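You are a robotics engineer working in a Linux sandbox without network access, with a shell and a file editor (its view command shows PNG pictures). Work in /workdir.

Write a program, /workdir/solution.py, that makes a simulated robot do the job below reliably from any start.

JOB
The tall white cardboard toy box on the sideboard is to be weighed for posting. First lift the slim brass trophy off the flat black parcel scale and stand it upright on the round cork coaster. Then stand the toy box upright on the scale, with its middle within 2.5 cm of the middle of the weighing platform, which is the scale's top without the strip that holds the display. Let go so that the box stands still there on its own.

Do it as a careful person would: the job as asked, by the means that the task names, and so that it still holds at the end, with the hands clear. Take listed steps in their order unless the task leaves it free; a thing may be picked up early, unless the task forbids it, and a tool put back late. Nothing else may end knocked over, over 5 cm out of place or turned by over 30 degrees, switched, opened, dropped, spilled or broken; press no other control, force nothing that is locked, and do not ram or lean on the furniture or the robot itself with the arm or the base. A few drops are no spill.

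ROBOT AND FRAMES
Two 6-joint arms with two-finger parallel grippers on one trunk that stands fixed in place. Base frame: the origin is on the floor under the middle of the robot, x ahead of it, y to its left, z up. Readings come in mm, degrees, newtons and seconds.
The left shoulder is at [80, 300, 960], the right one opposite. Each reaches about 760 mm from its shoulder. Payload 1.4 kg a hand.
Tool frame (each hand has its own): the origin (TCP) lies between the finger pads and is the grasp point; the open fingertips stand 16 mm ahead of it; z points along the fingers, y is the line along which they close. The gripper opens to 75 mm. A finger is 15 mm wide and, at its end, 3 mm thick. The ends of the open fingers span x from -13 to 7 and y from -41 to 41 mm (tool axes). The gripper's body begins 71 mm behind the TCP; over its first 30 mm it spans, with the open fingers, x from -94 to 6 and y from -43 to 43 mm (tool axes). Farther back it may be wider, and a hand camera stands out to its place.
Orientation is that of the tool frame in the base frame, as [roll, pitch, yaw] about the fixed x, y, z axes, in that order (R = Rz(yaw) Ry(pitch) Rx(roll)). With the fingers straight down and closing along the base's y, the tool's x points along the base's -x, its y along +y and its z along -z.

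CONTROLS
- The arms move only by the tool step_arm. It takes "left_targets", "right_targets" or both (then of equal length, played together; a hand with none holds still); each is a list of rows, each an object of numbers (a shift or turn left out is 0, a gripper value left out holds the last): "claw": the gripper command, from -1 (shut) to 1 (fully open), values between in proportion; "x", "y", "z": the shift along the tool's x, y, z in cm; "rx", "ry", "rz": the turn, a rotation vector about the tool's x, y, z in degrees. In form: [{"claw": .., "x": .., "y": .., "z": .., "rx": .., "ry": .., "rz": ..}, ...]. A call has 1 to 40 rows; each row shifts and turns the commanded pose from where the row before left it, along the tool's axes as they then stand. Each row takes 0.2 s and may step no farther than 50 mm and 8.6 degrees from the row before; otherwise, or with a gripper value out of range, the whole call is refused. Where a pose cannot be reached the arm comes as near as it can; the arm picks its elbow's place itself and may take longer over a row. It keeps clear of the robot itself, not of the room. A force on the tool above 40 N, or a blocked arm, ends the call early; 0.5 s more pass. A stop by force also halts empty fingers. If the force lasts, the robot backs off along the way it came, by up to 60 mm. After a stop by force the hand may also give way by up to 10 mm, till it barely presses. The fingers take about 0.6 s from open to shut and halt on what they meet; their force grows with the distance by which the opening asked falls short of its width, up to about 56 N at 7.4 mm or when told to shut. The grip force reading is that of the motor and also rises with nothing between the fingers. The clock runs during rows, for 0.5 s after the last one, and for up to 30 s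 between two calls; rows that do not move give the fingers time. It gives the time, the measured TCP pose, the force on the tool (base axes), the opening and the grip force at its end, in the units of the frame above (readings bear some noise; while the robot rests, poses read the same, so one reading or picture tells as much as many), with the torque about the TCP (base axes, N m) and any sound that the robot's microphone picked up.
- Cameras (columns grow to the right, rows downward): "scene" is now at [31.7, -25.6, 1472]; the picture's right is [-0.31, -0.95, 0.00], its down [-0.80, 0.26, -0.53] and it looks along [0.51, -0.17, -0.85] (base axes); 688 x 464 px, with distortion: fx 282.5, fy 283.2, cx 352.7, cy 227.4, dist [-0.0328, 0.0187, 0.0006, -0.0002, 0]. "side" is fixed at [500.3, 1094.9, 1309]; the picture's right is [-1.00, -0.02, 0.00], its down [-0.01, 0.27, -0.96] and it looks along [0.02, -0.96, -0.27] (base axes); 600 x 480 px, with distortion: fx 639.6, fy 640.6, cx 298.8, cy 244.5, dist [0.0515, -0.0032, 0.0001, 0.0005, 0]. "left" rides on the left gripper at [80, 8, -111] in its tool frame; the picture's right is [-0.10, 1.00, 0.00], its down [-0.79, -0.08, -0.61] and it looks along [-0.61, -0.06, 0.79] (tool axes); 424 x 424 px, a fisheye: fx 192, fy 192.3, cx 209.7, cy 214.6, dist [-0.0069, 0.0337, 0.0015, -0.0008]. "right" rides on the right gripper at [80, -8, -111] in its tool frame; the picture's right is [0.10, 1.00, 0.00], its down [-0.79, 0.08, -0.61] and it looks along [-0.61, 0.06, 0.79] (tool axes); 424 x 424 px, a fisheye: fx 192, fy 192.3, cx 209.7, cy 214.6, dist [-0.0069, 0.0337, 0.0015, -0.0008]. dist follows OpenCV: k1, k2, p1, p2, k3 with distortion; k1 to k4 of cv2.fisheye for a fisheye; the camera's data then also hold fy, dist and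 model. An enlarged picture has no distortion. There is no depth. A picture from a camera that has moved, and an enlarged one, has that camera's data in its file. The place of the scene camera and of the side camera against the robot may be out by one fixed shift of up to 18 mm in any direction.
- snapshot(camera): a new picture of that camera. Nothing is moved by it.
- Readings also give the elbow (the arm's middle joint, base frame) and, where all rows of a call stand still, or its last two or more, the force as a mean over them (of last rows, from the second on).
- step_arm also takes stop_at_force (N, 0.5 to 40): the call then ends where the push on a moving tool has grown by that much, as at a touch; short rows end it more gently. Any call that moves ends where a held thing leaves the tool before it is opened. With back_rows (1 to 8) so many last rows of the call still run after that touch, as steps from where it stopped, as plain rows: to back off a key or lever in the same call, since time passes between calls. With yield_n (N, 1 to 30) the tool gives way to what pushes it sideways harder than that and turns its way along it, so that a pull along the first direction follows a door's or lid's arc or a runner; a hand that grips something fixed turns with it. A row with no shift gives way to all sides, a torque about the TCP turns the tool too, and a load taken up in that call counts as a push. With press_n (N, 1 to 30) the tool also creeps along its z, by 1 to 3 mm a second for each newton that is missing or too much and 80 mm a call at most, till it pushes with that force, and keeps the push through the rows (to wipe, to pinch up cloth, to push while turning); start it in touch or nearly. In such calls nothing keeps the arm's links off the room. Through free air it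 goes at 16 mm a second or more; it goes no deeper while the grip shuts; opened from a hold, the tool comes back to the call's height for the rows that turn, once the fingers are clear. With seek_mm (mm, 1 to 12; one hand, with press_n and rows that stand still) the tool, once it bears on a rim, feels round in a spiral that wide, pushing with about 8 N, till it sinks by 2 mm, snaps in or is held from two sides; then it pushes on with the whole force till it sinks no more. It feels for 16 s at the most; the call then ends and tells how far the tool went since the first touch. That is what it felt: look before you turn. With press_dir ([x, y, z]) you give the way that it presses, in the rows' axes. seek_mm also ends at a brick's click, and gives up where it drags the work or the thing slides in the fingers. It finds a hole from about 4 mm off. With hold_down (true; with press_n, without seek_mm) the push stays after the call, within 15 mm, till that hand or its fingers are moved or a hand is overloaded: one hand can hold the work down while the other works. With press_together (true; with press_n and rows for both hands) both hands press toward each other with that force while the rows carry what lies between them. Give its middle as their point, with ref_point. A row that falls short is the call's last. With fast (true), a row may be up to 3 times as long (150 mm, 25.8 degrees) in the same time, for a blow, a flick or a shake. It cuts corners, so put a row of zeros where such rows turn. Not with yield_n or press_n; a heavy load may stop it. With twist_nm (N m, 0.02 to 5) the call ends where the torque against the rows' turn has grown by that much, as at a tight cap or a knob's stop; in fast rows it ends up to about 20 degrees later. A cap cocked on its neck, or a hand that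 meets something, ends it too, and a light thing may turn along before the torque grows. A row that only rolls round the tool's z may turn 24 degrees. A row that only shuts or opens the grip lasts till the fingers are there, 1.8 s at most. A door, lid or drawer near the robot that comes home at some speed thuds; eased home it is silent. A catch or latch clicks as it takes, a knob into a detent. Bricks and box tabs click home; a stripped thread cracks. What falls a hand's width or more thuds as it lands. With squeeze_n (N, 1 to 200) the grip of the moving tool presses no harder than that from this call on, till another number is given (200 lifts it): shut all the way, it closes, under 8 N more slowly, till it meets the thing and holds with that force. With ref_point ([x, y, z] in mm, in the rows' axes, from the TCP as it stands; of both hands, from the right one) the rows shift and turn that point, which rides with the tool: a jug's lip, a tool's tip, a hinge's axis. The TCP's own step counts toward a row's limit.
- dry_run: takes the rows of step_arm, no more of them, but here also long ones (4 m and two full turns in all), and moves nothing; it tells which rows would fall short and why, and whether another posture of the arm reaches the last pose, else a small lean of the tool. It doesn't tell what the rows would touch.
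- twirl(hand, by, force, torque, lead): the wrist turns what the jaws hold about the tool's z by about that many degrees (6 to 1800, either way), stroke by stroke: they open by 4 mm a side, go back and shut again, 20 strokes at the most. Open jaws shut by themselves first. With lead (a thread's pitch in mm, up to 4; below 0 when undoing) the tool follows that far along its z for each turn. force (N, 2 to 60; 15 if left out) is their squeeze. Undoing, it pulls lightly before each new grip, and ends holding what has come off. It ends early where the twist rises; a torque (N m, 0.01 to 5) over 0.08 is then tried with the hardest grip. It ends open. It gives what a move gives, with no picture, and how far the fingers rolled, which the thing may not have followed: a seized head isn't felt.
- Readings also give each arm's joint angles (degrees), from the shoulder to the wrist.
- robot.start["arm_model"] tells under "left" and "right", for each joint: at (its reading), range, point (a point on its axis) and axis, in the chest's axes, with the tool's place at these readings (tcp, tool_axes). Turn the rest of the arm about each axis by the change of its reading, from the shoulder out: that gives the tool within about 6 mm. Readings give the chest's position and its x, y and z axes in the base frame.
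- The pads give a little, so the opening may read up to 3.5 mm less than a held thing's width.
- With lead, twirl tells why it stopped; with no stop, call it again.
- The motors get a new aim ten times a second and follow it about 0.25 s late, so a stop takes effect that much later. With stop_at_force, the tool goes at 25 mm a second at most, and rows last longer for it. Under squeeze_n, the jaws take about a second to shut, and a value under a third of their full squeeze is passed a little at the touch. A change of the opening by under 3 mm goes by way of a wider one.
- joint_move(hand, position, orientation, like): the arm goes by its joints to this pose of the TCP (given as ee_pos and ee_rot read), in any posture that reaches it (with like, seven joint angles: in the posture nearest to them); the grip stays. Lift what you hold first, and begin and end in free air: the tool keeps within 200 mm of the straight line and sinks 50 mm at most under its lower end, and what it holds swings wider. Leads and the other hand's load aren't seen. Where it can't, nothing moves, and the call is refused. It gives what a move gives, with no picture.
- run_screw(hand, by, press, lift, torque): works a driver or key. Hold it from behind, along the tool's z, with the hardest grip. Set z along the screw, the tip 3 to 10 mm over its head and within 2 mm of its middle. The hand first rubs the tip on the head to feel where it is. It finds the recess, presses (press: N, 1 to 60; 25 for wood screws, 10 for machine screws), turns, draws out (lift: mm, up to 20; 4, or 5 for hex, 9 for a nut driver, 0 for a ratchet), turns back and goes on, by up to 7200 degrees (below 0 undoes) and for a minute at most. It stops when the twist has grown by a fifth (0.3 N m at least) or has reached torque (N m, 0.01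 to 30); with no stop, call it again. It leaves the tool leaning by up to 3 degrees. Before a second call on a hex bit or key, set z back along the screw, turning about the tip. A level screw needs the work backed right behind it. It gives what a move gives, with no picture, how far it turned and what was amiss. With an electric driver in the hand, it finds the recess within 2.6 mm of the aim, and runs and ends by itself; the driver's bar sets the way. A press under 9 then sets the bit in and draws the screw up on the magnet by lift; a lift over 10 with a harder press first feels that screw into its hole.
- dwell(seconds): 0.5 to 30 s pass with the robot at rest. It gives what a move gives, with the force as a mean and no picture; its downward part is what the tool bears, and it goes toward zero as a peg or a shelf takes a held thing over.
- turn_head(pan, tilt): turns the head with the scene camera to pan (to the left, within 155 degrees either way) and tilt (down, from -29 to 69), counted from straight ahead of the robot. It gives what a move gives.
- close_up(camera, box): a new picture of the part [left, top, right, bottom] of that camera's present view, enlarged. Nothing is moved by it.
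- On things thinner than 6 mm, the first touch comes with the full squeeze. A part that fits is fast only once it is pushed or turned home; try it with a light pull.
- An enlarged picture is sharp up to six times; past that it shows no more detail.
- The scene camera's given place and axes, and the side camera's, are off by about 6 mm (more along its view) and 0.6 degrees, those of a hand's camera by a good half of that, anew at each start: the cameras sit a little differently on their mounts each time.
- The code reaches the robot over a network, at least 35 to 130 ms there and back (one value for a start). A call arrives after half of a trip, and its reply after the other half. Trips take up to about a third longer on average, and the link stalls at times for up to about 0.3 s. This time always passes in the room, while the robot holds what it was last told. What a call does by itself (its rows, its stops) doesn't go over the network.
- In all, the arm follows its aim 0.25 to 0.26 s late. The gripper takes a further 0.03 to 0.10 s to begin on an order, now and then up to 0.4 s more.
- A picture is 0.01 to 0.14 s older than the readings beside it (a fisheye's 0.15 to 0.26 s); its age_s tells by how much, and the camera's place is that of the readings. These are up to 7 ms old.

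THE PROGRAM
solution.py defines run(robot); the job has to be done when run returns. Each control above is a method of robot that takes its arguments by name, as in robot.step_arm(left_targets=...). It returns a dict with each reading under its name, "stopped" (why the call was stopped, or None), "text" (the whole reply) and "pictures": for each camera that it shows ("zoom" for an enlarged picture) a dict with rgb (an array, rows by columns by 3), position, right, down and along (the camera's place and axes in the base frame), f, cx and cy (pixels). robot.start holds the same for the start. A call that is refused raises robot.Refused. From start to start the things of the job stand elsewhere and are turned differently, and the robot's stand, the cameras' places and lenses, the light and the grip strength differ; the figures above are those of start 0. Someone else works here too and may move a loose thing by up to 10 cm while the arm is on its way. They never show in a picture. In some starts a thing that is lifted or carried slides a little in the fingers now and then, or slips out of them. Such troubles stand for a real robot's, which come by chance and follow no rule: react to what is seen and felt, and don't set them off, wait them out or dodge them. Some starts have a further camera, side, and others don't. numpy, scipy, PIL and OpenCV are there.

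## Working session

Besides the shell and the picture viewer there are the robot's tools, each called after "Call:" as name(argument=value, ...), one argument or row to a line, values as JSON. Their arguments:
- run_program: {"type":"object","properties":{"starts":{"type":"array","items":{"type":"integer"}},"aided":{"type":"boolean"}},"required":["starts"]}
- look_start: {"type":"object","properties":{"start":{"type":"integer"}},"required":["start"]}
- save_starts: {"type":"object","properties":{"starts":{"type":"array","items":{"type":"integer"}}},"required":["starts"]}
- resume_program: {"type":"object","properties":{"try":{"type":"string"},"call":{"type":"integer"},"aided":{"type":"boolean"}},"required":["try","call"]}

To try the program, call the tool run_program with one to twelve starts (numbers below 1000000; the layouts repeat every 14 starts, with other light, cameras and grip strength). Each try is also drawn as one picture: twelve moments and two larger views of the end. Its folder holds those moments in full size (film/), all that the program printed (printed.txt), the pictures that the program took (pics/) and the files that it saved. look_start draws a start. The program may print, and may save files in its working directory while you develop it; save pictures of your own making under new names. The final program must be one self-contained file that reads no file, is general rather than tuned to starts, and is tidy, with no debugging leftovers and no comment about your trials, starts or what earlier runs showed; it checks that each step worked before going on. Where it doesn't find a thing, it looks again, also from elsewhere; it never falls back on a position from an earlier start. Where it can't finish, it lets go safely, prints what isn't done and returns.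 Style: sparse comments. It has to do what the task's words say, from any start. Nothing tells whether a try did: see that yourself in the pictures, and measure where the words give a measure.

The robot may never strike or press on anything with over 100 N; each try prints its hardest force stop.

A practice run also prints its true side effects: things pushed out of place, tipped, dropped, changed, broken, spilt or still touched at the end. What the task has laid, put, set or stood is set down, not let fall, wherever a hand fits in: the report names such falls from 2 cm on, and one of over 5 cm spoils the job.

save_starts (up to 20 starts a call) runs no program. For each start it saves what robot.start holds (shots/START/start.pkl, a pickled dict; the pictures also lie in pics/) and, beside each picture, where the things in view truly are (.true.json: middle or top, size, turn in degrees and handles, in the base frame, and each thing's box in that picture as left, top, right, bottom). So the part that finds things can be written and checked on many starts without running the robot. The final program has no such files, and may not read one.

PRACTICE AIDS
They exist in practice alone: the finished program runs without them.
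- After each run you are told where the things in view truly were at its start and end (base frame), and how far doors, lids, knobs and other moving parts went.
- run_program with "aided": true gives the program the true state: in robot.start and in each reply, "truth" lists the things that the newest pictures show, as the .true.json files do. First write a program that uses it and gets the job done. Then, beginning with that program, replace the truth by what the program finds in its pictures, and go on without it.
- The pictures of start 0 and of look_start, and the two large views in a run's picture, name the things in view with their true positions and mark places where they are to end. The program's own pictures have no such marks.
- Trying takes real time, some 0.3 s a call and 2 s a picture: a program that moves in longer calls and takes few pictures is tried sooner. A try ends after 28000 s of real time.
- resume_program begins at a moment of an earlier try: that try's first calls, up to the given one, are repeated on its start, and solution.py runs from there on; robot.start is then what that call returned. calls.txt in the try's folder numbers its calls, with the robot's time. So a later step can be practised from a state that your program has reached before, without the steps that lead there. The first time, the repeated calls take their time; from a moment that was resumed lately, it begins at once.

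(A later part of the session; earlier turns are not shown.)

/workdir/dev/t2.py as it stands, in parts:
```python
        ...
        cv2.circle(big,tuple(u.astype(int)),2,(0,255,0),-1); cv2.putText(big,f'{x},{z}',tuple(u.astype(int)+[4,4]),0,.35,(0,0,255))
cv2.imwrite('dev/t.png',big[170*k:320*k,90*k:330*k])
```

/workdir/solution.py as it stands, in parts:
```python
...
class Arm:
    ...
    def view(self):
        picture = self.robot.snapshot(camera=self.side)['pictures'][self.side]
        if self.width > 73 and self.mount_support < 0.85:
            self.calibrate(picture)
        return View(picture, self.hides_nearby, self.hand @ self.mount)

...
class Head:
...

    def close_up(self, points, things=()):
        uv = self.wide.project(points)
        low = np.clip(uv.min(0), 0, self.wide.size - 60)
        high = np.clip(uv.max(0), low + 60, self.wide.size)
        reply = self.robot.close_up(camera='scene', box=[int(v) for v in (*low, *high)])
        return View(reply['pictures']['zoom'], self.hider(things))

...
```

Call:
run_program(
  starts=[214,315,416,517,618,719,820,921,1022,1123,1224,1325],
)

```text
start 214: the program ran to its end; ended at 163 s after 196 calls; force stops 0; side effects: none; picture: runs/024_start214/film.png
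truly, at the start (base frame, mm): brass trophy middle [598.0, -130.0, 949.0], turned -90.0 degrees; coaster top [493.0, 61.0, 840.0], turned -109.0 degrees; toy robot box middle [570.0, -310.0, 958.0], turned 0.0 degrees; parcel scale pan top [598.0, -130.0, 852.0], turned -90.0 degrees; wooden souvenir block middle [500.0, 339.0, 897.0], turned -90.0 degrees; parcel scale tare button middle [494.0, -185.0, 854.0], slid to -0.0 (shut 0.0, open 2.0); coaster middle [493.0, 61.0, 837.0], turned -109.0 degrees; keepsake chest drawer middle [637.0, 188.0, 857.0], slid to 0.0 (shut 0.0, open 90.0); forest picture block middle [545.0, 547.0, 874.0], turned -90.0 degrees; sideboard drawer middle [541.0, 108.0, 736.0], slid to 0.0 (shut 0.0, open 195.0); keepsake chest middle [657.0, 188.0, 890.0], turned -90.0 degrees; keepsake chest lid middle [655.0, 188.0, 954.0], turned to -0.0 degrees (shut 0.0, open 92.0); camera middle [635.0, 144.0, 1011.0], turned -90.0 degrees; parcel scale middle [580.0, -130.0, 843.0], turned -90.0 degrees; model ship middle [602.0, 630.0, 1036.0], turned -90.0 degrees; right light bar button middle [672.0, -543.0, 956.0], slid to -0.0 (shut 0.0, open 3.0)
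truly, at the end (base frame, mm): brass trophy middle [495.0, 60.0, 937.0], turned -70.0 degrees; coaster top [493.0, 61.0, 840.0], turned -110.0 degrees; toy robot box middle [601.0, -132.0, 976.0], turned 18.0 degrees; parcel scale pan top [598.0, -130.0, 852.0], turned -90.0 degrees; wooden souvenir block middle [500.0, 339.0, 897.0], turned -90.0 degrees; parcel scale tare button middle [494.0, -185.0, 854.0], slid to -0.0 (shut 0.0, open 2.0); forest picture block middle [545.0, 547.0, 874.0], turned -90.0 degrees; parcel scale middle [580.0, -130.0, 843.0], turned -90.0 degrees; keepsake chest lid middle [655.0, 188.0, 954.0], turned to -0.0 degrees (shut 0.0, open 92.0); model ship middle [602.0, 630.0, 1036.0], turned -90.0 degrees; coaster middle [493.0, 61.0, 837.0], turned -110.0 degrees; keepsake chest drawer middle [637.0, 188.0, 857.0], slid to 0.0 (shut 0.0, open 90.0); camera middle [635.0, 144.0, 1011.0], turned -90.0 degrees; keepsake chest middle [657.0, 188.0, 890.0], turned -90.0 degrees; right light bar button middle [672.0, -543.0, 956.0], slid to -0.0 (shut 0.0, open 3.0); sideboard drawer middle [541.0, 108.0, 736.0], slid to 0.0 (shut 0.0, open 195.0)
truly, parts that move: parcel scale tare button slides from 0 (shut) to 2 (open) mm: -0 at the start, -0 to -0 on the way, -0 at the end; keepsake chest drawer slides from 0 (shut) to 90 (open) mm: 0 at the start, 0 to 0 on the way, 0 at the end; sideboard drawer slides from 0 (shut) to 195 (open) mm: 0 at the start, 0 to 0 on the way, 0 at the end; keepsake chest lid turns from 0 (shut) to 92 (open) degrees: -0 at the start, -0 to -0 on the way, -0 at the end; right light bar button slides from 0 (shut) to 3 (open) mm: -0 at the start, -0 to -0 on the way, -0 at the end
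Trouble: the trophy is not between the fingers
Done: the trophy stands on the coaster and the toy box on the scale.

start 315: the program ran to its end; ended at 129 s after 151 calls; force stops 0; side effects: none; picture: runs/024_start315/film.png
truly, at the start (base frame, mm): brass trophy middle [598.0, -130.0, 949.0], turned -90.0 degrees; coaster top [503.0, 157.0, 840.0], turned -160.0 degrees; toy robot box middle [570.0, -310.0, 958.0], turned 0.0 degrees; parcel scale pan top [598.0, -130.0, 852.0], turned -90.0 degrees; wooden souvenir block middle [500.0, 339.0, 897.0], turned -90.0 degrees; coaster middle [503.0, 157.0, 837.0], turned -160.0 degrees; parcel scale tare button middle [494.0, -185.0, 854.0], slid to -0.0 (shut 0.0, open 2.0); keepsake chest drawer middle [637.0, 188.0, 857.0], slid to 0.0 (shut 0.0, open 90.0); sideboard drawer middle [541.0, 108.0, 736.0], slid to 0.0 (shut 0.0, open 195.0); keepsake chest middle [657.0, 188.0, 890.0], turned -90.0 degrees; forest picture block middle [545.0, 547.0, 874.0], turned -90.0 degrees; keepsake chest lid middle [655.0, 188.0, 954.0], turned to -0.0 degrees (shut 0.0, open 92.0); camera middle [635.0, 144.0, 1011.0], turned -90.0 degrees; parcel scale middle [580.0, -130.0, 843.0], turned -90.0 degrees; model ship middle [602.0, 630.0, 1036.0], turned -90.0 degrees; right light bar button middle [672.0, -543.0, 956.0], slid to -0.0 (shut 0.0, open 3.0)
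truly, at the end (base frame, mm): brass trophy middle [505.0, 157.0, 937.0], turned -63.0 degrees; coaster top [503.0, 157.0, 840.0], turned -160.0 degrees; toy robot box middle [601.0, -131.0, 976.0], turned 17.0 degrees; parcel scale pan top [598.0, -130.0, 852.0], turned -90.0 degrees; wooden souvenir block middle [500.0, 339.0, 897.0], turned -90.0 degrees; parcel scale tare button middle [494.0, -185.0, 854.0], slid to -0.0 (shut 0.0, open 2.0); coaster middle [503.0, 157.0, 837.0], turned -160.0 degrees; forest picture block middle [545.0, 547.0, 874.0], turned -90.0 degrees; keepsake chest lid middle [655.0, 188.0, 954.0], turned to -0.0 degrees (shut 0.0, open 92.0); model ship middle [602.0, 630.0, 1036.0], turned -90.0 degrees; keepsake chest drawer middle [637.0, 188.0, 857.0], slid to 0.0 (shut 0.0, open 90.0); parcel scale middle [580.0, -130.0, 843.0], turned -90.0 degrees; camera middle [635.0, 144.0, 1011.0], turned -90.0 degrees; keepsake chest middle [657.0, 188.0, 890.0], turned -90.0 degrees; sideboard drawer middle [541.0, 108.0, 736.0], slid to 0.0 (shut 0.0, open 195.0)
truly, parts that move: parcel scale tare button slides from 0 (shut) to 2 (open) mm: -0 at the start, -0 to -0 on the way, -0 at the end; keepsake chest drawer slides from 0 (shut) to 90 (open) mm: 0 at the start, 0 to 0 on the way, 0 at the end; sideboard drawer slides from 0 (shut) to 195 (open) mm: 0 at the start, 0 to 0 on the way, 0 at the end; keepsake chest lid turns from 0 (shut) to 92 (open) degrees: -0 at the start, -0 to -0 on the way, -0 at the end; right light bar button slides from 0 (shut) to 3 (open) mm: -0 at the start, -0 to -0 on the way, -0 at the end
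Done: the trophy stands on the coaster and the toy box on the scale.

start 416: the program ran to its end; ended at 139 s after 153 calls; force stops 0; side effects: none; picture: runs/024_start416/film.png
truly, at the start (base frame, mm): brass trophy middle [598.0, -130.0, 949.0], turned -90.0 degrees; coaster top [471.0, 134.0, 840.0], turned -82.0 degrees; toy robot box middle [570.0, -310.0, 958.0], turned 0.0 degrees; parcel scale pan top [598.0, -130.0, 852.0], turned -90.0 degrees; wooden souvenir block middle [500.0, 339.0, 897.0], turned -90.0 degrees; coaster middle [471.0, 134.0, 837.0], turned -82.0 degrees; parcel scale tare button middle [494.0, -185.0, 854.0], slid to -0.0 (shut 0.0, open 2.0); keepsake chest drawer middle [637.0, 188.0, 857.0], slid to 0.0 (shut 0.0, open 90.0); sideboard drawer middle [541.0, 108.0, 736.0], slid to 0.0 (shut 0.0, open 195.0); forest picture block middle [545.0, 547.0, 874.0], turned -90.0 degrees; keepsake chest middle [657.0, 188.0, 890.0], turned -90.0 degrees; keepsake chest lid middle [655.0, 188.0, 954.0], turned to -0.0 degrees (shut 0.0, open 92.0); camera middle [635.0, 144.0, 1011.0], turned -90.0 degrees; parcel scale middle [580.0, -130.0, 843.0], turned -90.0 degrees; model ship middle [602.0, 630.0, 1036.0], turned -90.0 degrees; right light bar button middle [672.0, -543.0, 956.0], slid to -0.0 (shut 0.0, open 3.0)
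truly, at the end (base frame, mm): brass trophy middle [475.0, 136.0, 937.0], turned -61.0 degrees; coaster top [471.0, 134.0, 840.0], turned -82.0 degrees; toy robot box middle [598.0, -128.0, 976.0], turned 18.0 degrees; parcel scale pan top [598.0, -130.0, 852.0], turned -90.0 degrees; wooden souvenir block middle [500.0, 339.0, 897.0], turned -90.0 degrees; parcel scale tare button middle [494.0, -185.0, 854.0], slid to -0.0 (shut 0.0, open 2.0); coaster middle [471.0, 134.0, 837.0], turned -82.0 degrees; forest picture block middle [545.0, 547.0, 874.0], turned -90.0 degrees; parcel scale middle [580.0, -130.0, 843.0], turned -90.0 degrees; keepsake chest lid middle [655.0, 188.0, 954.0], turned to -0.0 degrees (shut 0.0, open 92.0); model ship middle [602.0, 630.0, 1036.0], turned -90.0 degrees; keepsake chest drawer middle [637.0, 188.0, 857.0], slid to 0.0 (shut 0.0, open 90.0); camera middle [635.0, 144.0, 1011.0], turned -90.0 degrees; keepsake chest middle [657.0, 188.0, 890.0], turned -90.0 degrees; right light bar button middle [672.0, -543.0, 956.0], slid to -0.0 (shut 0.0, open 3.0); sideboard drawer middle [541.0, 108.0, 736.0], slid to 0.0 (shut 0.0, open 195.0)
truly, parts that move: parcel scale tare button slides from 0 (shut) to 2 (open) mm: -0 at the start, -0 to -0 on the way, -0 at the end; keepsake chest drawer slides from 0 (shut) to 90 (open) mm: 0 at the start, 0 to 0 on the way, 0 at the end; sideboard drawer slides from 0 (shut) to 195 (open) mm: 0 at the start, 0 to 0 on the way, 0 at the end; keepsake chest lid turns from 0 (shut) to 92 (open) degrees: -0 at the start, -0 to -0 on the way, -0 at the end; right light bar button slides from 0 (shut) to 3 (open) mm: -0 at the start, -0 to -0 on the way, -0 at the end
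Done: the trophy stands on the coaster and the toy box on the scale.

start 517: the program ran to its end; ended at 129 s after 154 calls; force stops 0; side effects: none; picture: runs/024_start517/film.png
truly, at the start (base frame, mm): brass trophy middle [598.0, -130.0, 949.0], turned -90.0 degrees; coaster top [489.0, 116.0, 840.0], turned 68.0 degrees; toy robot box middle [570.0, -310.0, 958.0], turned 0.0 degrees; parcel scale pan top [598.0, -130.0, 852.0], turned -90.0 degrees; wooden souvenir block middle [500.0, 339.0, 897.0], turned -90.0 degrees; coaster middle [489.0, 116.0, 837.0], turned 68.0 degrees; parcel scale tare button middle [494.0, -185.0, 854.0], slid to -0.0 (shut 0.0, open 2.0); keepsake chest drawer middle [637.0, 188.0, 857.0], slid to 0.0 (shut 0.0, open 90.0); sideboard drawer middle [541.0, 108.0, 736.0], slid to 0.0 (shut 0.0, open 195.0); forest picture block middle [545.0, 547.0, 874.0], turned -90.0 degrees; keepsake chest middle [657.0, 188.0, 890.0], turned -90.0 degrees; keepsake chest lid middle [655.0, 188.0, 954.0], turned to -0.0 degrees (shut 0.0, open 92.0); camera middle [635.0, 144.0, 1011.0], turned -90.0 degrees; parcel scale middle [580.0, -130.0, 843.0], turned -90.0 degrees; model ship middle [602.0, 630.0, 1036.0], turned -90.0 degrees; right light bar button middle [672.0, -543.0, 956.0], slid to -0.0 (shut 0.0, open 3.0)
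truly, at the end (base frame, mm): brass trophy middle [491.0, 115.0, 937.0], turned -63.0 degrees; coaster top [489.0, 116.0, 840.0], turned 68.0 degrees; toy robot box middle [600.0, -130.0, 976.0], turned 16.0 degrees; parcel scale pan top [598.0, -130.0, 852.0], turned -90.0 degrees; wooden souvenir block middle [500.0, 339.0, 897.0], turned -90.0 degrees; parcel scale tare button middle [494.0, -185.0, 854.0], slid to -0.0 (shut 0.0, open 2.0); coaster middle [489.0, 116.0, 837.0], turned 68.0 degrees; forest picture block middle [545.0, 547.0, 874.0], turned -90.0 degrees; keepsake chest lid middle [655.0, 188.0, 954.0], turned to -0.0 degrees (shut 0.0, open 92.0); model ship middle [602.0, 630.0, 1036.0], turned -90.0 degrees; parcel scale middle [580.0, -130.0, 843.0], turned -90.0 degrees; keepsake chest drawer middle [637.0, 188.0, 857.0], slid to 0.0 (shut 0.0, open 90.0); camera middle [635.0, 144.0, 1011.0], turned -90.0 degrees; keepsake chest middle [657.0, 188.0, 890.0], turned -90.0 degrees; right light bar button middle [672.0, -543.0, 956.0], slid to -0.0 (shut 0.0, open 3.0); sideboard drawer middle [541.0, 108.0, 736.0], slid to 0.0 (shut 0.0, open 195.0)
truly, parts that move: parcel scale tare button slides from 0 (shut) to 2 (open) mm: -0 at the start, -0 to -0 on the way, -0 at the end; keepsake chest drawer slides from 0 (shut) to 90 (open) mm: 0 at the start, 0 to 0 on the way, 0 at the end; sideboard drawer slides from 0 (shut) to 195 (open) mm: 0 at the start, 0 to 0 on the way, 0 at the end; keepsake chest lid turns from 0 (shut) to 92 (open) degrees: -0 at the start, -0 to -0 on the way, -0 at the end; right light bar button slides from 0 (shut) to 3 (open) mm: -0 at the start, -0 to -0 on the way, -0 at the end
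Done: the trophy stands on the coaster and the toy box on the scale.

start 618: the program ran to its end; ended at 133 s after 155 calls; force stops 0; side effects: none; picture: runs/024_start618/film.png
truly, at the start (base frame, mm): brass trophy middle [598.0, -80.0, 949.0], turned -90.0 degrees; coaster top [505.0, 138.0, 840.0], turned 95.0 degrees; toy robot box middle [570.0, -260.0, 958.0], turned 0.0 degrees; parcel scale pan top [598.0, -80.0, 852.0], turned -90.0 degrees; wooden souvenir block middle [500.0, 389.0, 897.0], turned -90.0 degrees; coaster middle [505.0, 138.0, 837.0], turned 95.0 degrees; keepsake chest drawer middle [637.0, 238.0, 857.0], slid to 0.0 (shut 0.0, open 90.0); parcel scale tare button middle [494.0, -135.0, 854.0], slid to -0.0 (shut 0.0, open 2.0); sideboard drawer middle [541.0, 158.0, 736.0], slid to 0.0 (shut 0.0, open 195.0); keepsake chest lid middle [655.0, 238.0, 954.0], turned to -0.0 degrees (shut 0.0, open 92.0); keepsake chest middle [657.0, 238.0, 890.0], turned -90.0 degrees; camera middle [635.0, 194.0, 1011.0], turned -90.0 degrees; forest picture block middle [545.0, 597.0, 874.0], turned -90.0 degrees; parcel scale middle [580.0, -80.0, 843.0], turned -90.0 degrees; model ship middle [602.0, 680.0, 1036.0], turned -90.0 degrees; right light bar button middle [672.0, -493.0, 956.0], slid to -0.0 (shut 0.0, open 3.0)
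truly, at the end (base frame, mm): brass trophy middle [495.0, 132.0, 937.0], turned -63.0 degrees; coaster top [505.0, 138.0, 840.0], turned 95.0 degrees; toy robot box middle [602.0, -80.0, 976.0], turned 23.0 degrees; parcel scale pan top [598.0, -80.0, 852.0], turned -90.0 degrees; wooden souvenir block middle [500.0, 389.0, 897.0], turned -90.0 degrees; parcel scale tare button middle [494.0, -135.0, 854.0], slid to -0.0 (shut 0.0, open 2.0); coaster middle [505.0, 138.0, 837.0], turned 95.0 degrees; keepsake chest lid middle [655.0, 238.0, 954.0], turned to -0.0 degrees (shut 0.0, open 92.0); camera middle [635.0, 194.0, 1011.0], turned -90.0 degrees; keepsake chest drawer middle [637.0, 238.0, 857.0], slid to 0.0 (shut 0.0, open 90.0); forest picture block middle [545.0, 597.0, 874.0], turned -90.0 degrees; keepsake chest middle [657.0, 238.0, 890.0], turned -90.0 degrees; sideboard drawer middle [541.0, 158.0, 736.0], slid to 0.0 (shut 0.0, open 195.0); parcel scale middle [580.0, -80.0, 843.0], turned -90.0 degrees; model ship middle [602.0, 680.0, 1036.0], turned -90.0 degrees
truly, parts that move: keepsake chest drawer slides from 0 (shut) to 90 (open) mm: 0 at the start, 0 to 0 on the way, 0 at the end; parcel scale tare button slides from 0 (shut) to 2 (open) mm: -0 at the start, -0 to -0 on the way, -0 at the end; sideboard drawer slides from 0 (shut) to 195 (open) mm: 0 at the start, 0 to 0 on the way, 0 at the end; keepsake chest lid turns from 0 (shut) to 92 (open) degrees: -0 at the start, -0 to -0 on the way, -0 at the end; right light bar button slides from 0 (shut) to 3 (open) mm: -0 at the start, -0 to -0 on the way, -0 at the end
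Done: the trophy stands on the coaster and the toy box on the scale.

start 719: the program ran to its end; ended at 133 s after 151 calls; force stops 0; side effects: none; picture: runs/024_start719/film.png
truly, at the start (base frame, mm): brass trophy middle [598.0, -80.0, 949.0], turned -90.0 degrees; coaster top [503.0, 131.0, 840.0], turned 165.0 degrees; toy robot box middle [570.0, -260.0, 958.0], turned 0.0 degrees; parcel scale pan top [598.0, -80.0, 852.0], turned -90.0 degrees; wooden souvenir block middle [500.0, 389.0, 897.0], turned -90.0 degrees; coaster middle [503.0, 131.0, 837.0], turned 165.0 degrees; keepsake chest drawer middle [637.0, 238.0, 857.0], slid to 0.0 (shut 0.0, open 90.0); parcel scale tare button middle [494.0, -135.0, 854.0], slid to -0.0 (shut 0.0, open 2.0); sideboard drawer middle [541.0, 158.0, 736.0], slid to 0.0 (shut 0.0, open 195.0); keepsake chest middle [657.0, 238.0, 890.0], turned -90.0 degrees; keepsake chest lid middle [655.0, 238.0, 954.0], turned to -0.0 degrees (shut 0.0, open 92.0); camera middle [635.0, 194.0, 1011.0], turned -90.0 degrees; forest picture block middle [545.0, 597.0, 874.0], turned -90.0 degrees; parcel scale middle [580.0, -80.0, 843.0], turned -90.0 degrees; model ship middle [602.0, 680.0, 1036.0], turned -90.0 degrees; right light bar button middle [672.0, -493.0, 956.0], slid to -0.0 (shut 0.0, open 3.0)
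truly, at the end (base frame, mm): brass trophy middle [506.0, 132.0, 937.0], turned -63.0 degrees; coaster top [503.0, 131.0, 840.0], turned 165.0 degrees; toy robot box middle [599.0, -78.0, 976.0], turned 23.0 degrees; parcel scale pan top [598.0, -80.0, 852.0], turned -90.0 degrees; wooden souvenir block middle [500.0, 389.0, 897.0], turned -90.0 degrees; parcel scale tare button middle [494.0, -135.0, 854.0], slid to -0.0 (shut 0.0, open 2.0); coaster middle [503.0, 131.0, 837.0], turned 165.0 degrees; keepsake chest lid middle [655.0, 238.0, 954.0], turned to -0.0 degrees (shut 0.0, open 92.0); camera middle [635.0, 194.0, 1011.0], turned -90.0 degrees; keepsake chest drawer middle [637.0, 238.0, 857.0], slid to 0.0 (shut 0.0, open 90.0); forest picture block middle [545.0, 597.0, 874.0], turned -90.0 degrees; keepsake chest middle [657.0, 238.0, 890.0], turned -90.0 degrees; sideboard drawer middle [541.0, 158.0, 736.0], slid to 0.0 (shut 0.0, open 195.0); parcel scale middle [580.0, -80.0, 843.0], turned -90.0 degrees; model ship middle [602.0, 680.0, 1036.0], turned -90.0 degrees
truly, parts that move: keepsake chest drawer slides from 0 (shut) to 90 (open) mm: 0 at the start, 0 to 0 on the way, 0 at the end; parcel scale tare button slides from 0 (shut) to 2 (open) mm: -0 at the start, -0 to -0 on the way, -0 at the end; sideboard drawer slides from 0 (shut) to 195 (open) mm: 0 at the start, 0 to 0 on the way, 0 at the end; keepsake chest lid turns from 0 (shut) to 92 (open) degrees: -0 at the start, -0 to -0 on the way, -0 at the end; right light bar button slides from 0 (shut) to 3 (open) mm: -0 at the start, -0 to -0 on the way, -0 at the end
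Done: the trophy stands on the coaster and the toy box on the scale.

start 820: the program ran to its end; ended at 174 s after 204 calls; force stops 0; side effects: none; picture: runs/024_start820/film.png
truly, at the start (base frame, mm): brass trophy middle [598.0, -80.0, 949.0], turned -90.0 degrees; coaster top [512.0, 200.0, 840.0], turned 8.0 degrees; toy robot box middle [570.0, -260.0, 958.0], turned 0.0 degrees; parcel scale pan top [598.0, -80.0, 852.0], turned -90.0 degrees; wooden souvenir block middle [500.0, 389.0, 897.0], turned -90.0 degrees; coaster middle [512.0, 200.0, 837.0], turned 8.0 degrees; keepsake chest drawer middle [637.0, 238.0, 857.0], slid to 0.0 (shut 0.0, open 90.0); sideboard drawer middle [541.0, 158.0, 736.0], slid to 0.0 (shut 0.0, open 195.0); parcel scale tare button middle [494.0, -135.0, 854.0], slid to -0.0 (shut 0.0, open 2.0); keepsake chest middle [657.0, 238.0, 890.0], turned -90.0 degrees; keepsake chest lid middle [655.0, 238.0, 954.0], turned to -0.0 degrees (shut 0.0, open 92.0); camera middle [635.0, 194.0, 1011.0], turned -90.0 degrees; forest picture block middle [545.0, 597.0, 874.0], turned -90.0 degrees; parcel scale middle [580.0, -80.0, 843.0], turned -90.0 degrees; model ship middle [602.0, 680.0, 1036.0], turned -90.0 degrees; right light bar button middle [672.0, -493.0, 956.0], slid to -0.0 (shut 0.0, open 3.0)
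truly, at the end (base frame, mm): brass trophy middle [512.0, 201.0, 937.0], turned -65.0 degrees; coaster top [512.0, 200.0, 840.0], turned 8.0 degrees; toy robot box middle [602.0, -79.0, 976.0], turned 21.0 degrees; parcel scale pan top [598.0, -80.0, 852.0], turned -90.0 degrees; wooden souvenir block middle [500.0, 389.0, 897.0], turned -90.0 degrees; coaster middle [512.0, 200.0, 837.0], turned 8.0 degrees; parcel scale tare button middle [494.0, -135.0, 854.0], slid to -0.0 (shut 0.0, open 2.0); keepsake chest lid middle [655.0, 238.0, 954.0], turned to -0.0 degrees (shut 0.0, open 92.0); keepsake chest drawer middle [637.0, 238.0, 857.0], slid to 0.0 (shut 0.0, open 90.0); camera middle [635.0, 194.0, 1011.0], turned -90.0 degrees; forest picture block middle [545.0, 597.0, 874.0], turned -90.0 degrees; keepsake chest middle [657.0, 238.0, 890.0], turned -90.0 degrees; sideboard drawer middle [541.0, 158.0, 736.0], slid to 0.0 (shut 0.0, open 195.0); parcel scale middle [580.0, -80.0, 843.0], turned -90.0 degrees; model ship middle [602.0, 680.0, 1036.0], turned -90.0 degrees
truly, parts that move: keepsake chest drawer slides from 0 (shut) to 90 (open) mm: 0 at the start, 0 to 0 on the way, 0 at the end; sideboard drawer slides from 0 (shut) to 195 (open) mm: 0 at the start, 0 to 0 on the way, 0 at the end; parcel scale tare button slides from 0 (shut) to 2 (open) mm: -0 at the start, -0 to -0 on the way, -0 at the end; keepsake chest lid turns from 0 (shut) to 92 (open) degrees: -0 at the start, -0 to -0 on the way, -0 at the end; right light bar button slides from 0 (shut) to 3 (open) mm: -0 at the start, -0 to -0 on the way, -0 at the end
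Trouble: the trophy is not between the fingers
Done: the trophy stands on the coaster and the toy box on the scale.

start 921: the program ran to its end; ended at 145 s after 166 calls; force stops 0; side effects: none; picture: runs/024_start921/film.png
truly, at the start (base frame, mm): brass trophy middle [598.0, -130.0, 949.0], turned -90.0 degrees; coaster top [461.0, 176.0, 840.0], turned -84.0 degrees; toy robot box middle [570.0, -310.0, 958.0], turned 0.0 degrees; parcel scale pan top [598.0, -130.0, 852.0], turned -90.0 degrees; wooden souvenir block middle [500.0, 339.0, 897.0], turned -90.0 degrees; coaster middle [461.0, 176.0, 837.0], turned -84.0 degrees; parcel scale tare button middle [494.0, -185.0, 854.0], slid to -0.0 (shut 0.0, open 2.0); keepsake chest drawer middle [637.0, 188.0, 857.0], slid to 0.0 (shut 0.0, open 90.0); sideboard drawer middle [541.0, 108.0, 736.0], slid to 0.0 (shut 0.0, open 195.0); keepsake chest middle [657.0, 188.0, 890.0], turned -90.0 degrees; keepsake chest lid middle [655.0, 188.0, 954.0], turned to -0.0 degrees (shut 0.0, open 92.0); forest picture block middle [545.0, 547.0, 874.0], turned -90.0 degrees; camera middle [635.0, 144.0, 1011.0], turned -90.0 degrees; parcel scale middle [580.0, -130.0, 843.0], turned -90.0 degrees; model ship middle [602.0, 630.0, 1036.0], turned -90.0 degrees; right light bar button middle [672.0, -543.0, 956.0], slid to -0.0 (shut 0.0, open 3.0)
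truly, at the end (base frame, mm): brass trophy middle [467.0, 179.0, 937.0], turned -61.0 degrees; coaster top [461.0, 176.0, 840.0], turned -84.0 degrees; toy robot box middle [597.0, -131.0, 976.0], turned 19.0 degrees; parcel scale pan top [598.0, -130.0, 852.0], turned -90.0 degrees; wooden souvenir block middle [500.0, 339.0, 897.0], turned -90.0 degrees; parcel scale tare button middle [494.0, -185.0, 854.0], slid to -0.0 (shut 0.0, open 2.0); coaster middle [461.0, 176.0, 837.0], turned -84.0 degrees; forest picture block middle [545.0, 547.0, 874.0], turned -90.0 degrees; parcel scale middle [580.0, -130.0, 843.0], turned -90.0 degrees; keepsake chest lid middle [655.0, 188.0, 954.0], turned to -0.0 degrees (shut 0.0, open 92.0); keepsake chest drawer middle [637.0, 188.0, 857.0], slid to 0.0 (shut 0.0, open 90.0); model ship middle [602.0, 630.0, 1036.0], turned -90.0 degrees; camera middle [635.0, 144.0, 1011.0], turned -90.0 degrees; keepsake chest middle [657.0, 188.0, 890.0], turned -90.0 degrees; right light bar button middle [672.0, -543.0, 956.0], slid to -0.0 (shut 0.0, open 3.0); sideboard drawer middle [541.0, 108.0, 736.0], slid to 0.0 (shut 0.0, open 195.0)
truly, parts that move: parcel scale tare button slides from 0 (shut) to 2 (open) mm: -0 at the start, -0 to -0 on the way, -0 at the end; keepsake chest drawer slides from 0 (shut) to 90 (open) mm: 0 at the start, 0 to 0 on the way, 0 at the end; sideboard drawer slides from 0 (shut) to 195 (open) mm: 0 at the start, 0 to 0 on the way, 0 at the end; keepsake chest lid turns from 0 (shut) to 92 (open) degrees: -0 at the start, -0 to -0 on the way, -0 at the end; right light bar button slides from 0 (shut) to 3 (open) mm: -0 at the start, -0 to -0 on the way, -0 at the end
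Done: the trophy stands on the coaster and the toy box on the scale.

start 1022: the program ran to its end; ended at 179 s after 202 calls; force stops 0; side effects: none; picture: runs/024_start1022/film.png
truly, at the start (base frame, mm): brass trophy middle [648.0, -80.0, 949.0], turned -90.0 degrees; coaster top [539.0, 117.0, 840.0], turned 113.0 degrees; toy robot box middle [620.0, -260.0, 958.0], turned 0.0 degrees; parcel scale pan top [648.0, -80.0, 852.0], turned -90.0 degrees; wooden souvenir block middle [550.0, 389.0, 897.0], turned -90.0 degrees; parcel scale tare button middle [544.0, -135.0, 854.0], slid to -0.0 (shut 0.0, open 2.0); coaster middle [539.0, 117.0, 837.0], turned 113.0 degrees; sideboard drawer middle [591.0, 158.0, 736.0], slid to 0.0 (shut 0.0, open 195.0); keepsake chest drawer middle [687.0, 238.0, 857.0], slid to 0.0 (shut 0.0, open 90.0); keepsake chest lid middle [705.0, 238.0, 954.0], turned to -0.0 degrees (shut 0.0, open 92.0); keepsake chest middle [707.0, 238.0, 890.0], turned -90.0 degrees; parcel scale middle [630.0, -80.0, 843.0], turned -90.0 degrees; camera middle [685.0, 194.0, 1011.0], turned -90.0 degrees; forest picture block middle [595.0, 597.0, 874.0], turned -90.0 degrees; right light bar button middle [722.0, -493.0, 956.0], slid to -0.0 (shut 0.0, open 3.0); model ship middle [652.0, 680.0, 1036.0], turned -90.0 degrees
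truly, at the end (base frame, mm): brass trophy middle [542.0, 118.0, 937.0], turned -67.0 degrees; coaster top [539.0, 117.0, 840.0], turned 113.0 degrees; toy robot box middle [648.0, -79.0, 976.0], turned 22.0 degrees; parcel scale pan top [648.0, -80.0, 852.0], turned -90.0 degrees; wooden souvenir block middle [550.0, 389.0, 897.0], turned -90.0 degrees; parcel scale tare button middle [544.0, -135.0, 854.0], slid to -0.0 (shut 0.0, open 2.0); coaster middle [539.0, 117.0, 837.0], turned 113.0 degrees; keepsake chest lid middle [705.0, 238.0, 954.0], turned to -0.0 degrees (shut 0.0, open 92.0); forest picture block middle [595.0, 597.0, 874.0], turned -90.0 degrees; camera middle [685.0, 194.0, 1011.0], turned -90.0 degrees; keepsake chest drawer middle [687.0, 238.0, 857.0], slid to 0.0 (shut 0.0, open 90.0); keepsake chest middle [707.0, 238.0, 890.0], turned -90.0 degrees; sideboard drawer middle [591.0, 158.0, 736.0], slid to 0.0 (shut 0.0, open 195.0); parcel scale middle [630.0, -80.0, 843.0], turned -90.0 degrees; model ship middle [652.0, 680.0, 1036.0], turned -90.0 degrees
truly, parts that move: parcel scale tare button slides from 0 (shut) to 2 (open) mm: -0 at the start, -0 to -0 on the way, -0 at the end; sideboard drawer slides from 0 (shut) to 195 (open) mm: 0 at the start, 0 to 0 on the way, 0 at the end; keepsake chest drawer slides from 0 (shut) to 90 (open) mm: 0 at the start, 0 to 0 on the way, 0 at the end; keepsake chest lid turns from 0 (shut) to 92 (open) degrees: -0 at the start, -0 to -0 on the way, -0 at the end; right light bar button slides from 0 (shut) to 3 (open) mm: -0 at the start, -0 to -0 on the way, -0 at the end
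Trouble: the trophy has slid too far in the fingers
Trouble: the trophy is not between the fingers
Done: the trophy stands on the coaster and the toy box on the scale.

start 1123: the program ran to its end; ended at 167 s after 203 calls; force stops 0; side effects: none; picture: runs/024_start1123/film.png
truly, at the start (base frame, mm): brass trophy middle [598.0, -130.0, 949.0], turned -90.0 degrees; coaster top [477.0, 70.0, 840.0], turned -71.0 degrees; toy robot box middle [570.0, -310.0, 958.0], turned 0.0 degrees; parcel scale pan top [598.0, -130.0, 852.0], turned -90.0 degrees; wooden souvenir block middle [500.0, 339.0, 897.0], turned -90.0 degrees; parcel scale tare button middle [494.0, -185.0, 854.0], slid to -0.0 (shut 0.0, open 2.0); coaster middle [477.0, 70.0, 837.0], turned -71.0 degrees; keepsake chest drawer middle [637.0, 188.0, 857.0], slid to 0.0 (shut 0.0, open 90.0); sideboard drawer middle [541.0, 108.0, 736.0], slid to 0.0 (shut 0.0, open 195.0); keepsake chest middle [657.0, 188.0, 890.0], turned -90.0 degrees; keepsake chest lid middle [655.0, 188.0, 954.0], turned to -0.0 degrees (shut 0.0, open 92.0); forest picture block middle [545.0, 547.0, 874.0], turned -90.0 degrees; camera middle [635.0, 144.0, 1011.0], turned -90.0 degrees; parcel scale middle [580.0, -130.0, 843.0], turned -90.0 degrees; model ship middle [602.0, 630.0, 1036.0], turned -90.0 degrees; right light bar button middle [672.0, -543.0, 956.0], slid to -0.0 (shut 0.0, open 3.0)
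truly, at the end (base frame, mm): brass trophy middle [477.0, 72.0, 937.0], turned -69.0 degrees; coaster top [477.0, 70.0, 840.0], turned -71.0 degrees; toy robot box middle [602.0, -127.0, 976.0], turned 16.0 degrees; parcel scale pan top [598.0, -130.0, 852.0], turned -90.0 degrees; wooden souvenir block middle [500.0, 339.0, 897.0], turned -90.0 degrees; parcel scale tare button middle [494.0, -185.0, 854.0], slid to -0.0 (shut 0.0, open 2.0); forest picture block middle [545.0, 547.0, 874.0], turned -90.0 degrees; coaster middle [477.0, 70.0, 837.0], turned -71.0 degrees; keepsake chest lid middle [655.0, 188.0, 954.0], turned to -0.0 degrees (shut 0.0, open 92.0); parcel scale middle [580.0, -130.0, 843.0], turned -90.0 degrees; keepsake chest drawer middle [637.0, 188.0, 857.0], slid to 0.0 (shut 0.0, open 90.0); model ship middle [602.0, 630.0, 1036.0], turned -90.0 degrees; camera middle [635.0, 144.0, 1011.0], turned -90.0 degrees; keepsake chest middle [657.0, 188.0, 890.0], turned -90.0 degrees; sideboard drawer middle [541.0, 108.0, 736.0], slid to 0.0 (shut 0.0, open 195.0)
truly, parts that move: parcel scale tare button slides from 0 (shut) to 2 (open) mm: -0 at the start, -0 to -0 on the way, -0 at the end; keepsake chest drawer slides from 0 (shut) to 90 (open) mm: 0 at the start, 0 to 0 on the way, 0 at the end; sideboard drawer slides from 0 (shut) to 195 (open) mm: 0 at the start, 0 to 0 on the way, 0 at the end; keepsake chest lid turns from 0 (shut) to 92 (open) degrees: -0 at the start, -0 to -0 on the way, -0 at the end; right light bar button slides from 0 (shut) to 3 (open) mm: -0 at the start, -0 to -0 on the way, -0 at the end
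Trouble: the trophy is not between the fingers
Done: the trophy stands on the coaster and the toy box on the scale.

start 1224: the program ran to its end; ended at 139 s after 164 calls; force stops 0; side effects: none; picture: runs/024_start1224/film.png
truly, at the start (base frame, mm): brass trophy middle [648.0, -130.0, 949.0], turned -90.0 degrees; coaster top [539.0, 171.0, 840.0], turned -6.0 degrees; toy robot box middle [620.0, -310.0, 958.0], turned 0.0 degrees; parcel scale pan top [648.0, -130.0, 852.0], turned -90.0 degrees; wooden souvenir block middle [550.0, 339.0, 897.0], turned -90.0 degrees; parcel scale tare button middle [544.0, -185.0, 854.0], slid to -0.0 (shut 0.0, open 2.0); coaster middle [539.0, 171.0, 837.0], turned -6.0 degrees; parcel scale middle [630.0, -130.0, 843.0], turned -90.0 degrees; sideboard drawer middle [591.0, 108.0, 736.0], slid to 0.0 (shut 0.0, open 195.0); keepsake chest drawer middle [687.0, 188.0, 857.0], slid to 0.0 (shut 0.0, open 90.0); forest picture block middle [595.0, 547.0, 874.0], turned -90.0 degrees; keepsake chest lid middle [705.0, 188.0, 954.0], turned to -0.0 degrees (shut 0.0, open 92.0); keepsake chest middle [707.0, 188.0, 890.0], turned -90.0 degrees; camera middle [685.0, 144.0, 1011.0], turned -90.0 degrees; model ship middle [652.0, 630.0, 1036.0], turned -90.0 degrees; right light bar button middle [722.0, -543.0, 956.0], slid to -0.0 (shut 0.0, open 3.0)
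truly, at the end (base frame, mm): brass trophy middle [537.0, 171.0, 937.0], turned -61.0 degrees; coaster top [539.0, 172.0, 840.0], turned -6.0 degrees; toy robot box middle [648.0, -131.0, 976.0], turned 17.0 degrees; parcel scale pan top [648.0, -130.0, 852.0], turned -90.0 degrees; wooden souvenir block middle [550.0, 339.0, 897.0], turned -90.0 degrees; coaster middle [539.0, 172.0, 837.0], turned -6.0 degrees; parcel scale tare button middle [544.0, -185.0, 854.0], slid to -0.0 (shut 0.0, open 2.0); forest picture block middle [595.0, 547.0, 874.0], turned -90.0 degrees; parcel scale middle [630.0, -130.0, 843.0], turned -90.0 degrees; keepsake chest lid middle [705.0, 188.0, 954.0], turned to -0.0 degrees (shut 0.0, open 92.0); model ship middle [652.0, 630.0, 1036.0], turned -90.0 degrees; keepsake chest drawer middle [687.0, 188.0, 857.0], slid to 0.0 (shut 0.0, open 90.0); camera middle [685.0, 144.0, 1011.0], turned -90.0 degrees; keepsake chest middle [707.0, 188.0, 890.0], turned -90.0 degrees; sideboard drawer middle [591.0, 108.0, 736.0], slid to 0.0 (shut 0.0, open 195.0); right light bar button middle [722.0, -543.0, 956.0], slid to -0.0 (shut 0.0, open 3.0)
truly, parts that move: parcel scale tare button slides from 0 (shut) to 2 (open) mm: -0 at the start, -0 to -0 on the way, -0 at the end; sideboard drawer slides from 0 (shut) to 195 (open) mm: 0 at the start, 0 to 0 on the way, 0 at the end; keepsake chest drawer slides from 0 (shut) to 90 (open) mm: 0 at the start, 0 to 0 on the way, 0 at the end; keepsake chest lid turns from 0 (shut) to 92 (open) degrees: -0 at the start, -0 to -0 on the way, -0 at the end; right light bar button slides from 0 (shut) to 3 (open) mm: -0 at the start, -0 to -0 on the way, -0 at the end
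Done: the trophy stands on the coaster and the toy box on the scale.

start 1325: the program ran to its end; ended at 148 s after 159 calls; force stops 0; side effects: none; picture: runs/024_start1325/film.png
truly, at the start (base frame, mm): brass trophy middle [598.0, -80.0, 949.0], turned -90.0 degrees; coaster top [487.0, 187.0, 840.0], turned -50.0 degrees; toy robot box middle [570.0, -260.0, 958.0], turned 0.0 degrees; parcel scale pan top [598.0, -80.0, 852.0], turned -90.0 degrees; wooden souvenir block middle [500.0, 389.0, 897.0], turned -90.0 degrees; coaster middle [487.0, 187.0, 837.0], turned -50.0 degrees; keepsake chest drawer middle [637.0, 238.0, 857.0], slid to 0.0 (shut 0.0, open 90.0); sideboard drawer middle [541.0, 158.0, 736.0], slid to 0.0 (shut 0.0, open 195.0); parcel scale tare button middle [494.0, -135.0, 854.0], slid to -0.0 (shut 0.0, open 2.0); keepsake chest middle [657.0, 238.0, 890.0], turned -90.0 degrees; keepsake chest lid middle [655.0, 238.0, 954.0], turned to -0.0 degrees (shut 0.0, open 92.0); camera middle [635.0, 194.0, 1011.0], turned -90.0 degrees; forest picture block middle [545.0, 597.0, 874.0], turned -90.0 degrees; parcel scale middle [580.0, -80.0, 843.0], turned -90.0 degrees; model ship middle [602.0, 680.0, 1036.0], turned -90.0 degrees; right light bar button middle [672.0, -493.0, 956.0], slid to -0.0 (shut 0.0, open 3.0)
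truly, at the end (base frame, mm): brass trophy middle [488.0, 187.0, 937.0], turned -57.0 degrees; coaster top [487.0, 187.0, 840.0], turned -50.0 degrees; toy robot box middle [599.0, -80.0, 976.0], turned 23.0 degrees; parcel scale pan top [598.0, -80.0, 852.0], turned -90.0 degrees; wooden souvenir block middle [500.0, 389.0, 897.0], turned -90.0 degrees; coaster middle [487.0, 187.0, 837.0], turned -50.0 degrees; parcel scale tare button middle [494.0, -135.0, 854.0], slid to -0.0 (shut 0.0, open 2.0); keepsake chest lid middle [655.0, 238.0, 954.0], turned to -0.0 degrees (shut 0.0, open 92.0); keepsake chest drawer middle [637.0, 238.0, 857.0], slid to 0.0 (shut 0.0, open 90.0); camera middle [635.0, 194.0, 1011.0], turned -90.0 degrees; forest picture block middle [545.0, 597.0, 874.0], turned -90.0 degrees; keepsake chest middle [657.0, 238.0, 890.0], turned -90.0 degrees; right light bar button middle [672.0, -493.0, 956.0], slid to -0.0 (shut 0.0, open 3.0); sideboard drawer middle [541.0, 158.0, 736.0], slid to 0.0 (shut 0.0, open 195.0); parcel scale middle [580.0, -80.0, 843.0], turned -90.0 degrees; model ship middle [602.0, 680.0, 1036.0], turned -90.0 degrees
truly, parts that move: keepsake chest drawer slides from 0 (shut) to 90 (open) mm: 0 at the start, 0 to 0 on the way, 0 at the end; sideboard drawer slides from 0 (shut) to 195 (open) mm: 0 at the start, 0 to 0 on the way, 0 at the end; parcel scale tare button slides from 0 (shut) to 2 (open) mm: -0 at the start, -0 to -0 on the way, -0 at the end; keepsake chest lid turns from 0 (shut) to 92 (open) degrees: -0 at the start, -0 to -0 on the way, -0 at the end; right light bar button slides from 0 (shut) to 3 (open) mm: -0 at the start, -0 to -0 on the way, -0 at the end
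Done: the trophy stands on the coaster and the toy box on the scale.
```

```bash
cd /workdir && cmp solution.py dev/old/final_a.py && echo same; for s in 618 1022; do echo "== $s"; awk '{printf "%s:%s:%s ", $1,$2,$4}' runs/024_start$s/calls.txt | sed 's/step_arm/S/g; s/close_up/c/g; s/snapshot/P/g' | cut -c380-1150; echo; ls runs/024_start$s/pics | grep png | sed -n 22,56p | sed 's/.png//' | tr '\n' ' '; echo; done
```

```text
same
== 618
c 39:38.2:S 40:39.4:S 41:40.5:S 42:40.6:P 43:40.6:c 44:41.5:c 45:42.7:S 46:43.9:S 47:43.9:P 48:44.0:c 49:44.8:c 50:47.0:S 51:47.9:S 52:48.0:P 53:48.1:c 54:48.8:c 55:51.1:S 56:52.0:S 57:52.1:P 58:52.1:c 59:53.0:c 60:54.2:S 61:55.1:S 62:55.2:P 63:55.3:c 64:56.0:c 65:58.5:S 66:58.5:P 67:58.6:c 68:59.4:c 69:61.0:S 70:62.2:S 71:62.2:P 72:62.3:c 73:63.1:c 74:64.7:S 75:67.5:S 76:68.7:S 77:69.8:S 78:71.0:S 79:72.3:S 80:73.7:S 81:76.3:S 82:80.5:S 83:80.6:c 84:80.7:c 85:80.8:c 86:81.0:c 87:81.2:dry_run 88:83.1:S 89:83.2:P 90:83.5:c 91:84.5:S 92:84.5:P 93:84.7:c 94:86.2:S 95:87.1:S 96:87.2:P 97:87.3:c 98:88.3:S 99:88.4:P 100:88.5:c 101:90.2:S 102:90.2:P 103:90.3:c 104:92.0:S 105:92.9:S 106:93.0:P 107:93.1:c 108:94.2:S 109:97.1:S 110:97.2:P 111:97.2:c 112:98.0:c 113:99.4:S

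033_right 034_zoom 036_right 037_zoom 041_right 042_zoom 043_zoom 047_right 048_zoom 049_zoom 053_right 054_zoom 055_zoom 059_right 060_zoom 061_zoom 065_right 066_zoom 067_zoom 070_right 071_zoom 072_zoom 075_right 076_zoom 077_zoom 080_right 081_zoom 082_zoom 095_zoom 096_zoom 097_zoom 098_zoom 102_right 103_zoom 105_right 
== 1022
9:c 39:39.7:c 40:41.1:S 41:42.3:S 42:43.5:S 43:43.6:P 44:43.7:c 45:44.5:c 46:45.8:S 47:47.6:S 48:48.7:S 49:48.8:P 50:48.9:c 51:51.3:S 52:53.6:S 53:55.8:S 54:57.0:S 55:58.5:S 56:61.1:S 57:64.5:S 58:64.6:c 59:64.8:c 60:64.9:c 61:65.1:c 62:65.5:dry_run 63:68.8:S 64:68.9:P 65:69.4:c 66:70.5:S 67:71.4:S 68:71.5:P 69:71.7:c 70:73.2:S 71:74.2:S 72:74.3:P 73:74.4:c 74:75.5:S 75:76.5:S 76:76.6:P 77:76.7:c 78:78.3:S 79:78.4:P 80:78.6:c 81:80.2:S 82:80.3:P 83:80.5:c 84:81.5:S 85:83.9:S 86:84.0:P 87:84.1:c 88:84.9:c 89:86.3:S 90:87.5:S 91:88.7:S 92:88.8:P 93:88.9:c 94:89.7:c 95:90.9:S 96:92.1:S 97:93.0:S 98:93.1:P 99:93.2:c 100:94.0:c 101:96.6:S 102:96.7:P 103:96.7:c 104:97.5:c 105:100.6:S 106:101.8:S 107:101.8:P 108:101.9:c 109:102.7:c 110:104.0:S 111:104.0:P 112:104.1:c 

034_right 035_zoom 038_right 039_zoom 042_right 043_zoom 044_zoom 049_right 050_zoom 051_zoom 056_right 057_zoom 067_zoom 068_zoom 069_zoom 070_zoom 074_right 075_zoom 078_right 079_zoom 083_right 084_zoom 087_right 088_zoom 090_right 091_zoom 094_right 095_zoom 098_right 099_zoom 100_zoom 105_right 106_zoom 107_zoom 112_right 
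```

View /workdir/runs/024_start618/film.png

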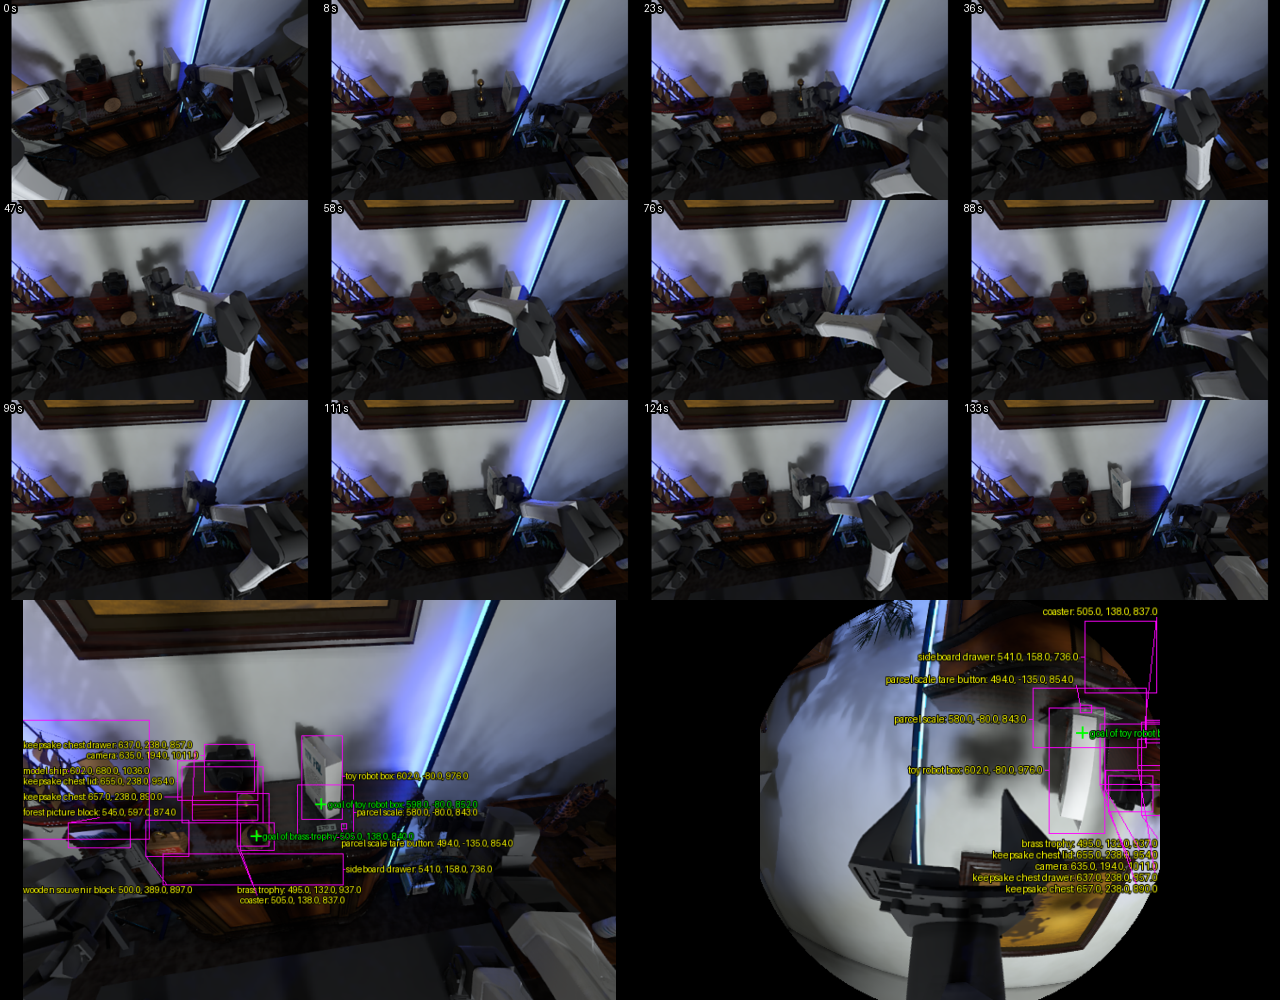

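```bash
cd /workdir && python3 - <<'E'
import cv2,numpy as np
fs=[('618',n) for n in '066_zoom 071_zoom 076_zoom 081_zoom 097_zoom 065_right 070_right 075_right 080_right 095_zoom'.split()]+[('1022',n) for n in '042_right 049_right 056_right 057_zoom 069_zoom'.split()]
o=np.zeros((3*320,5*320,3),np.uint8)
for k,(s,n) in enumerate(fs):
    im=cv2.imread(f'runs/024_start{s}/pics/{n}.png'); im=(255*(im/255.)**.7).astype(np.uint8)
    f=320/max(im.shape[:2]); im=cv2.resize(im,None,fx=f,fy=f,interpolation=cv2.INTER_AREA)[:320,:320]
    cv2.putText(im,s+' '+n,(4,14),0,.45,(0,255,255),1)
    r,c=divmod(k,5); o[r*320:r*320+im.shape[0],c*320:c*320+im.shape[1]]=im
cv2.imwrite('dev/t.png',o)
E
```

```text
(no output)
```

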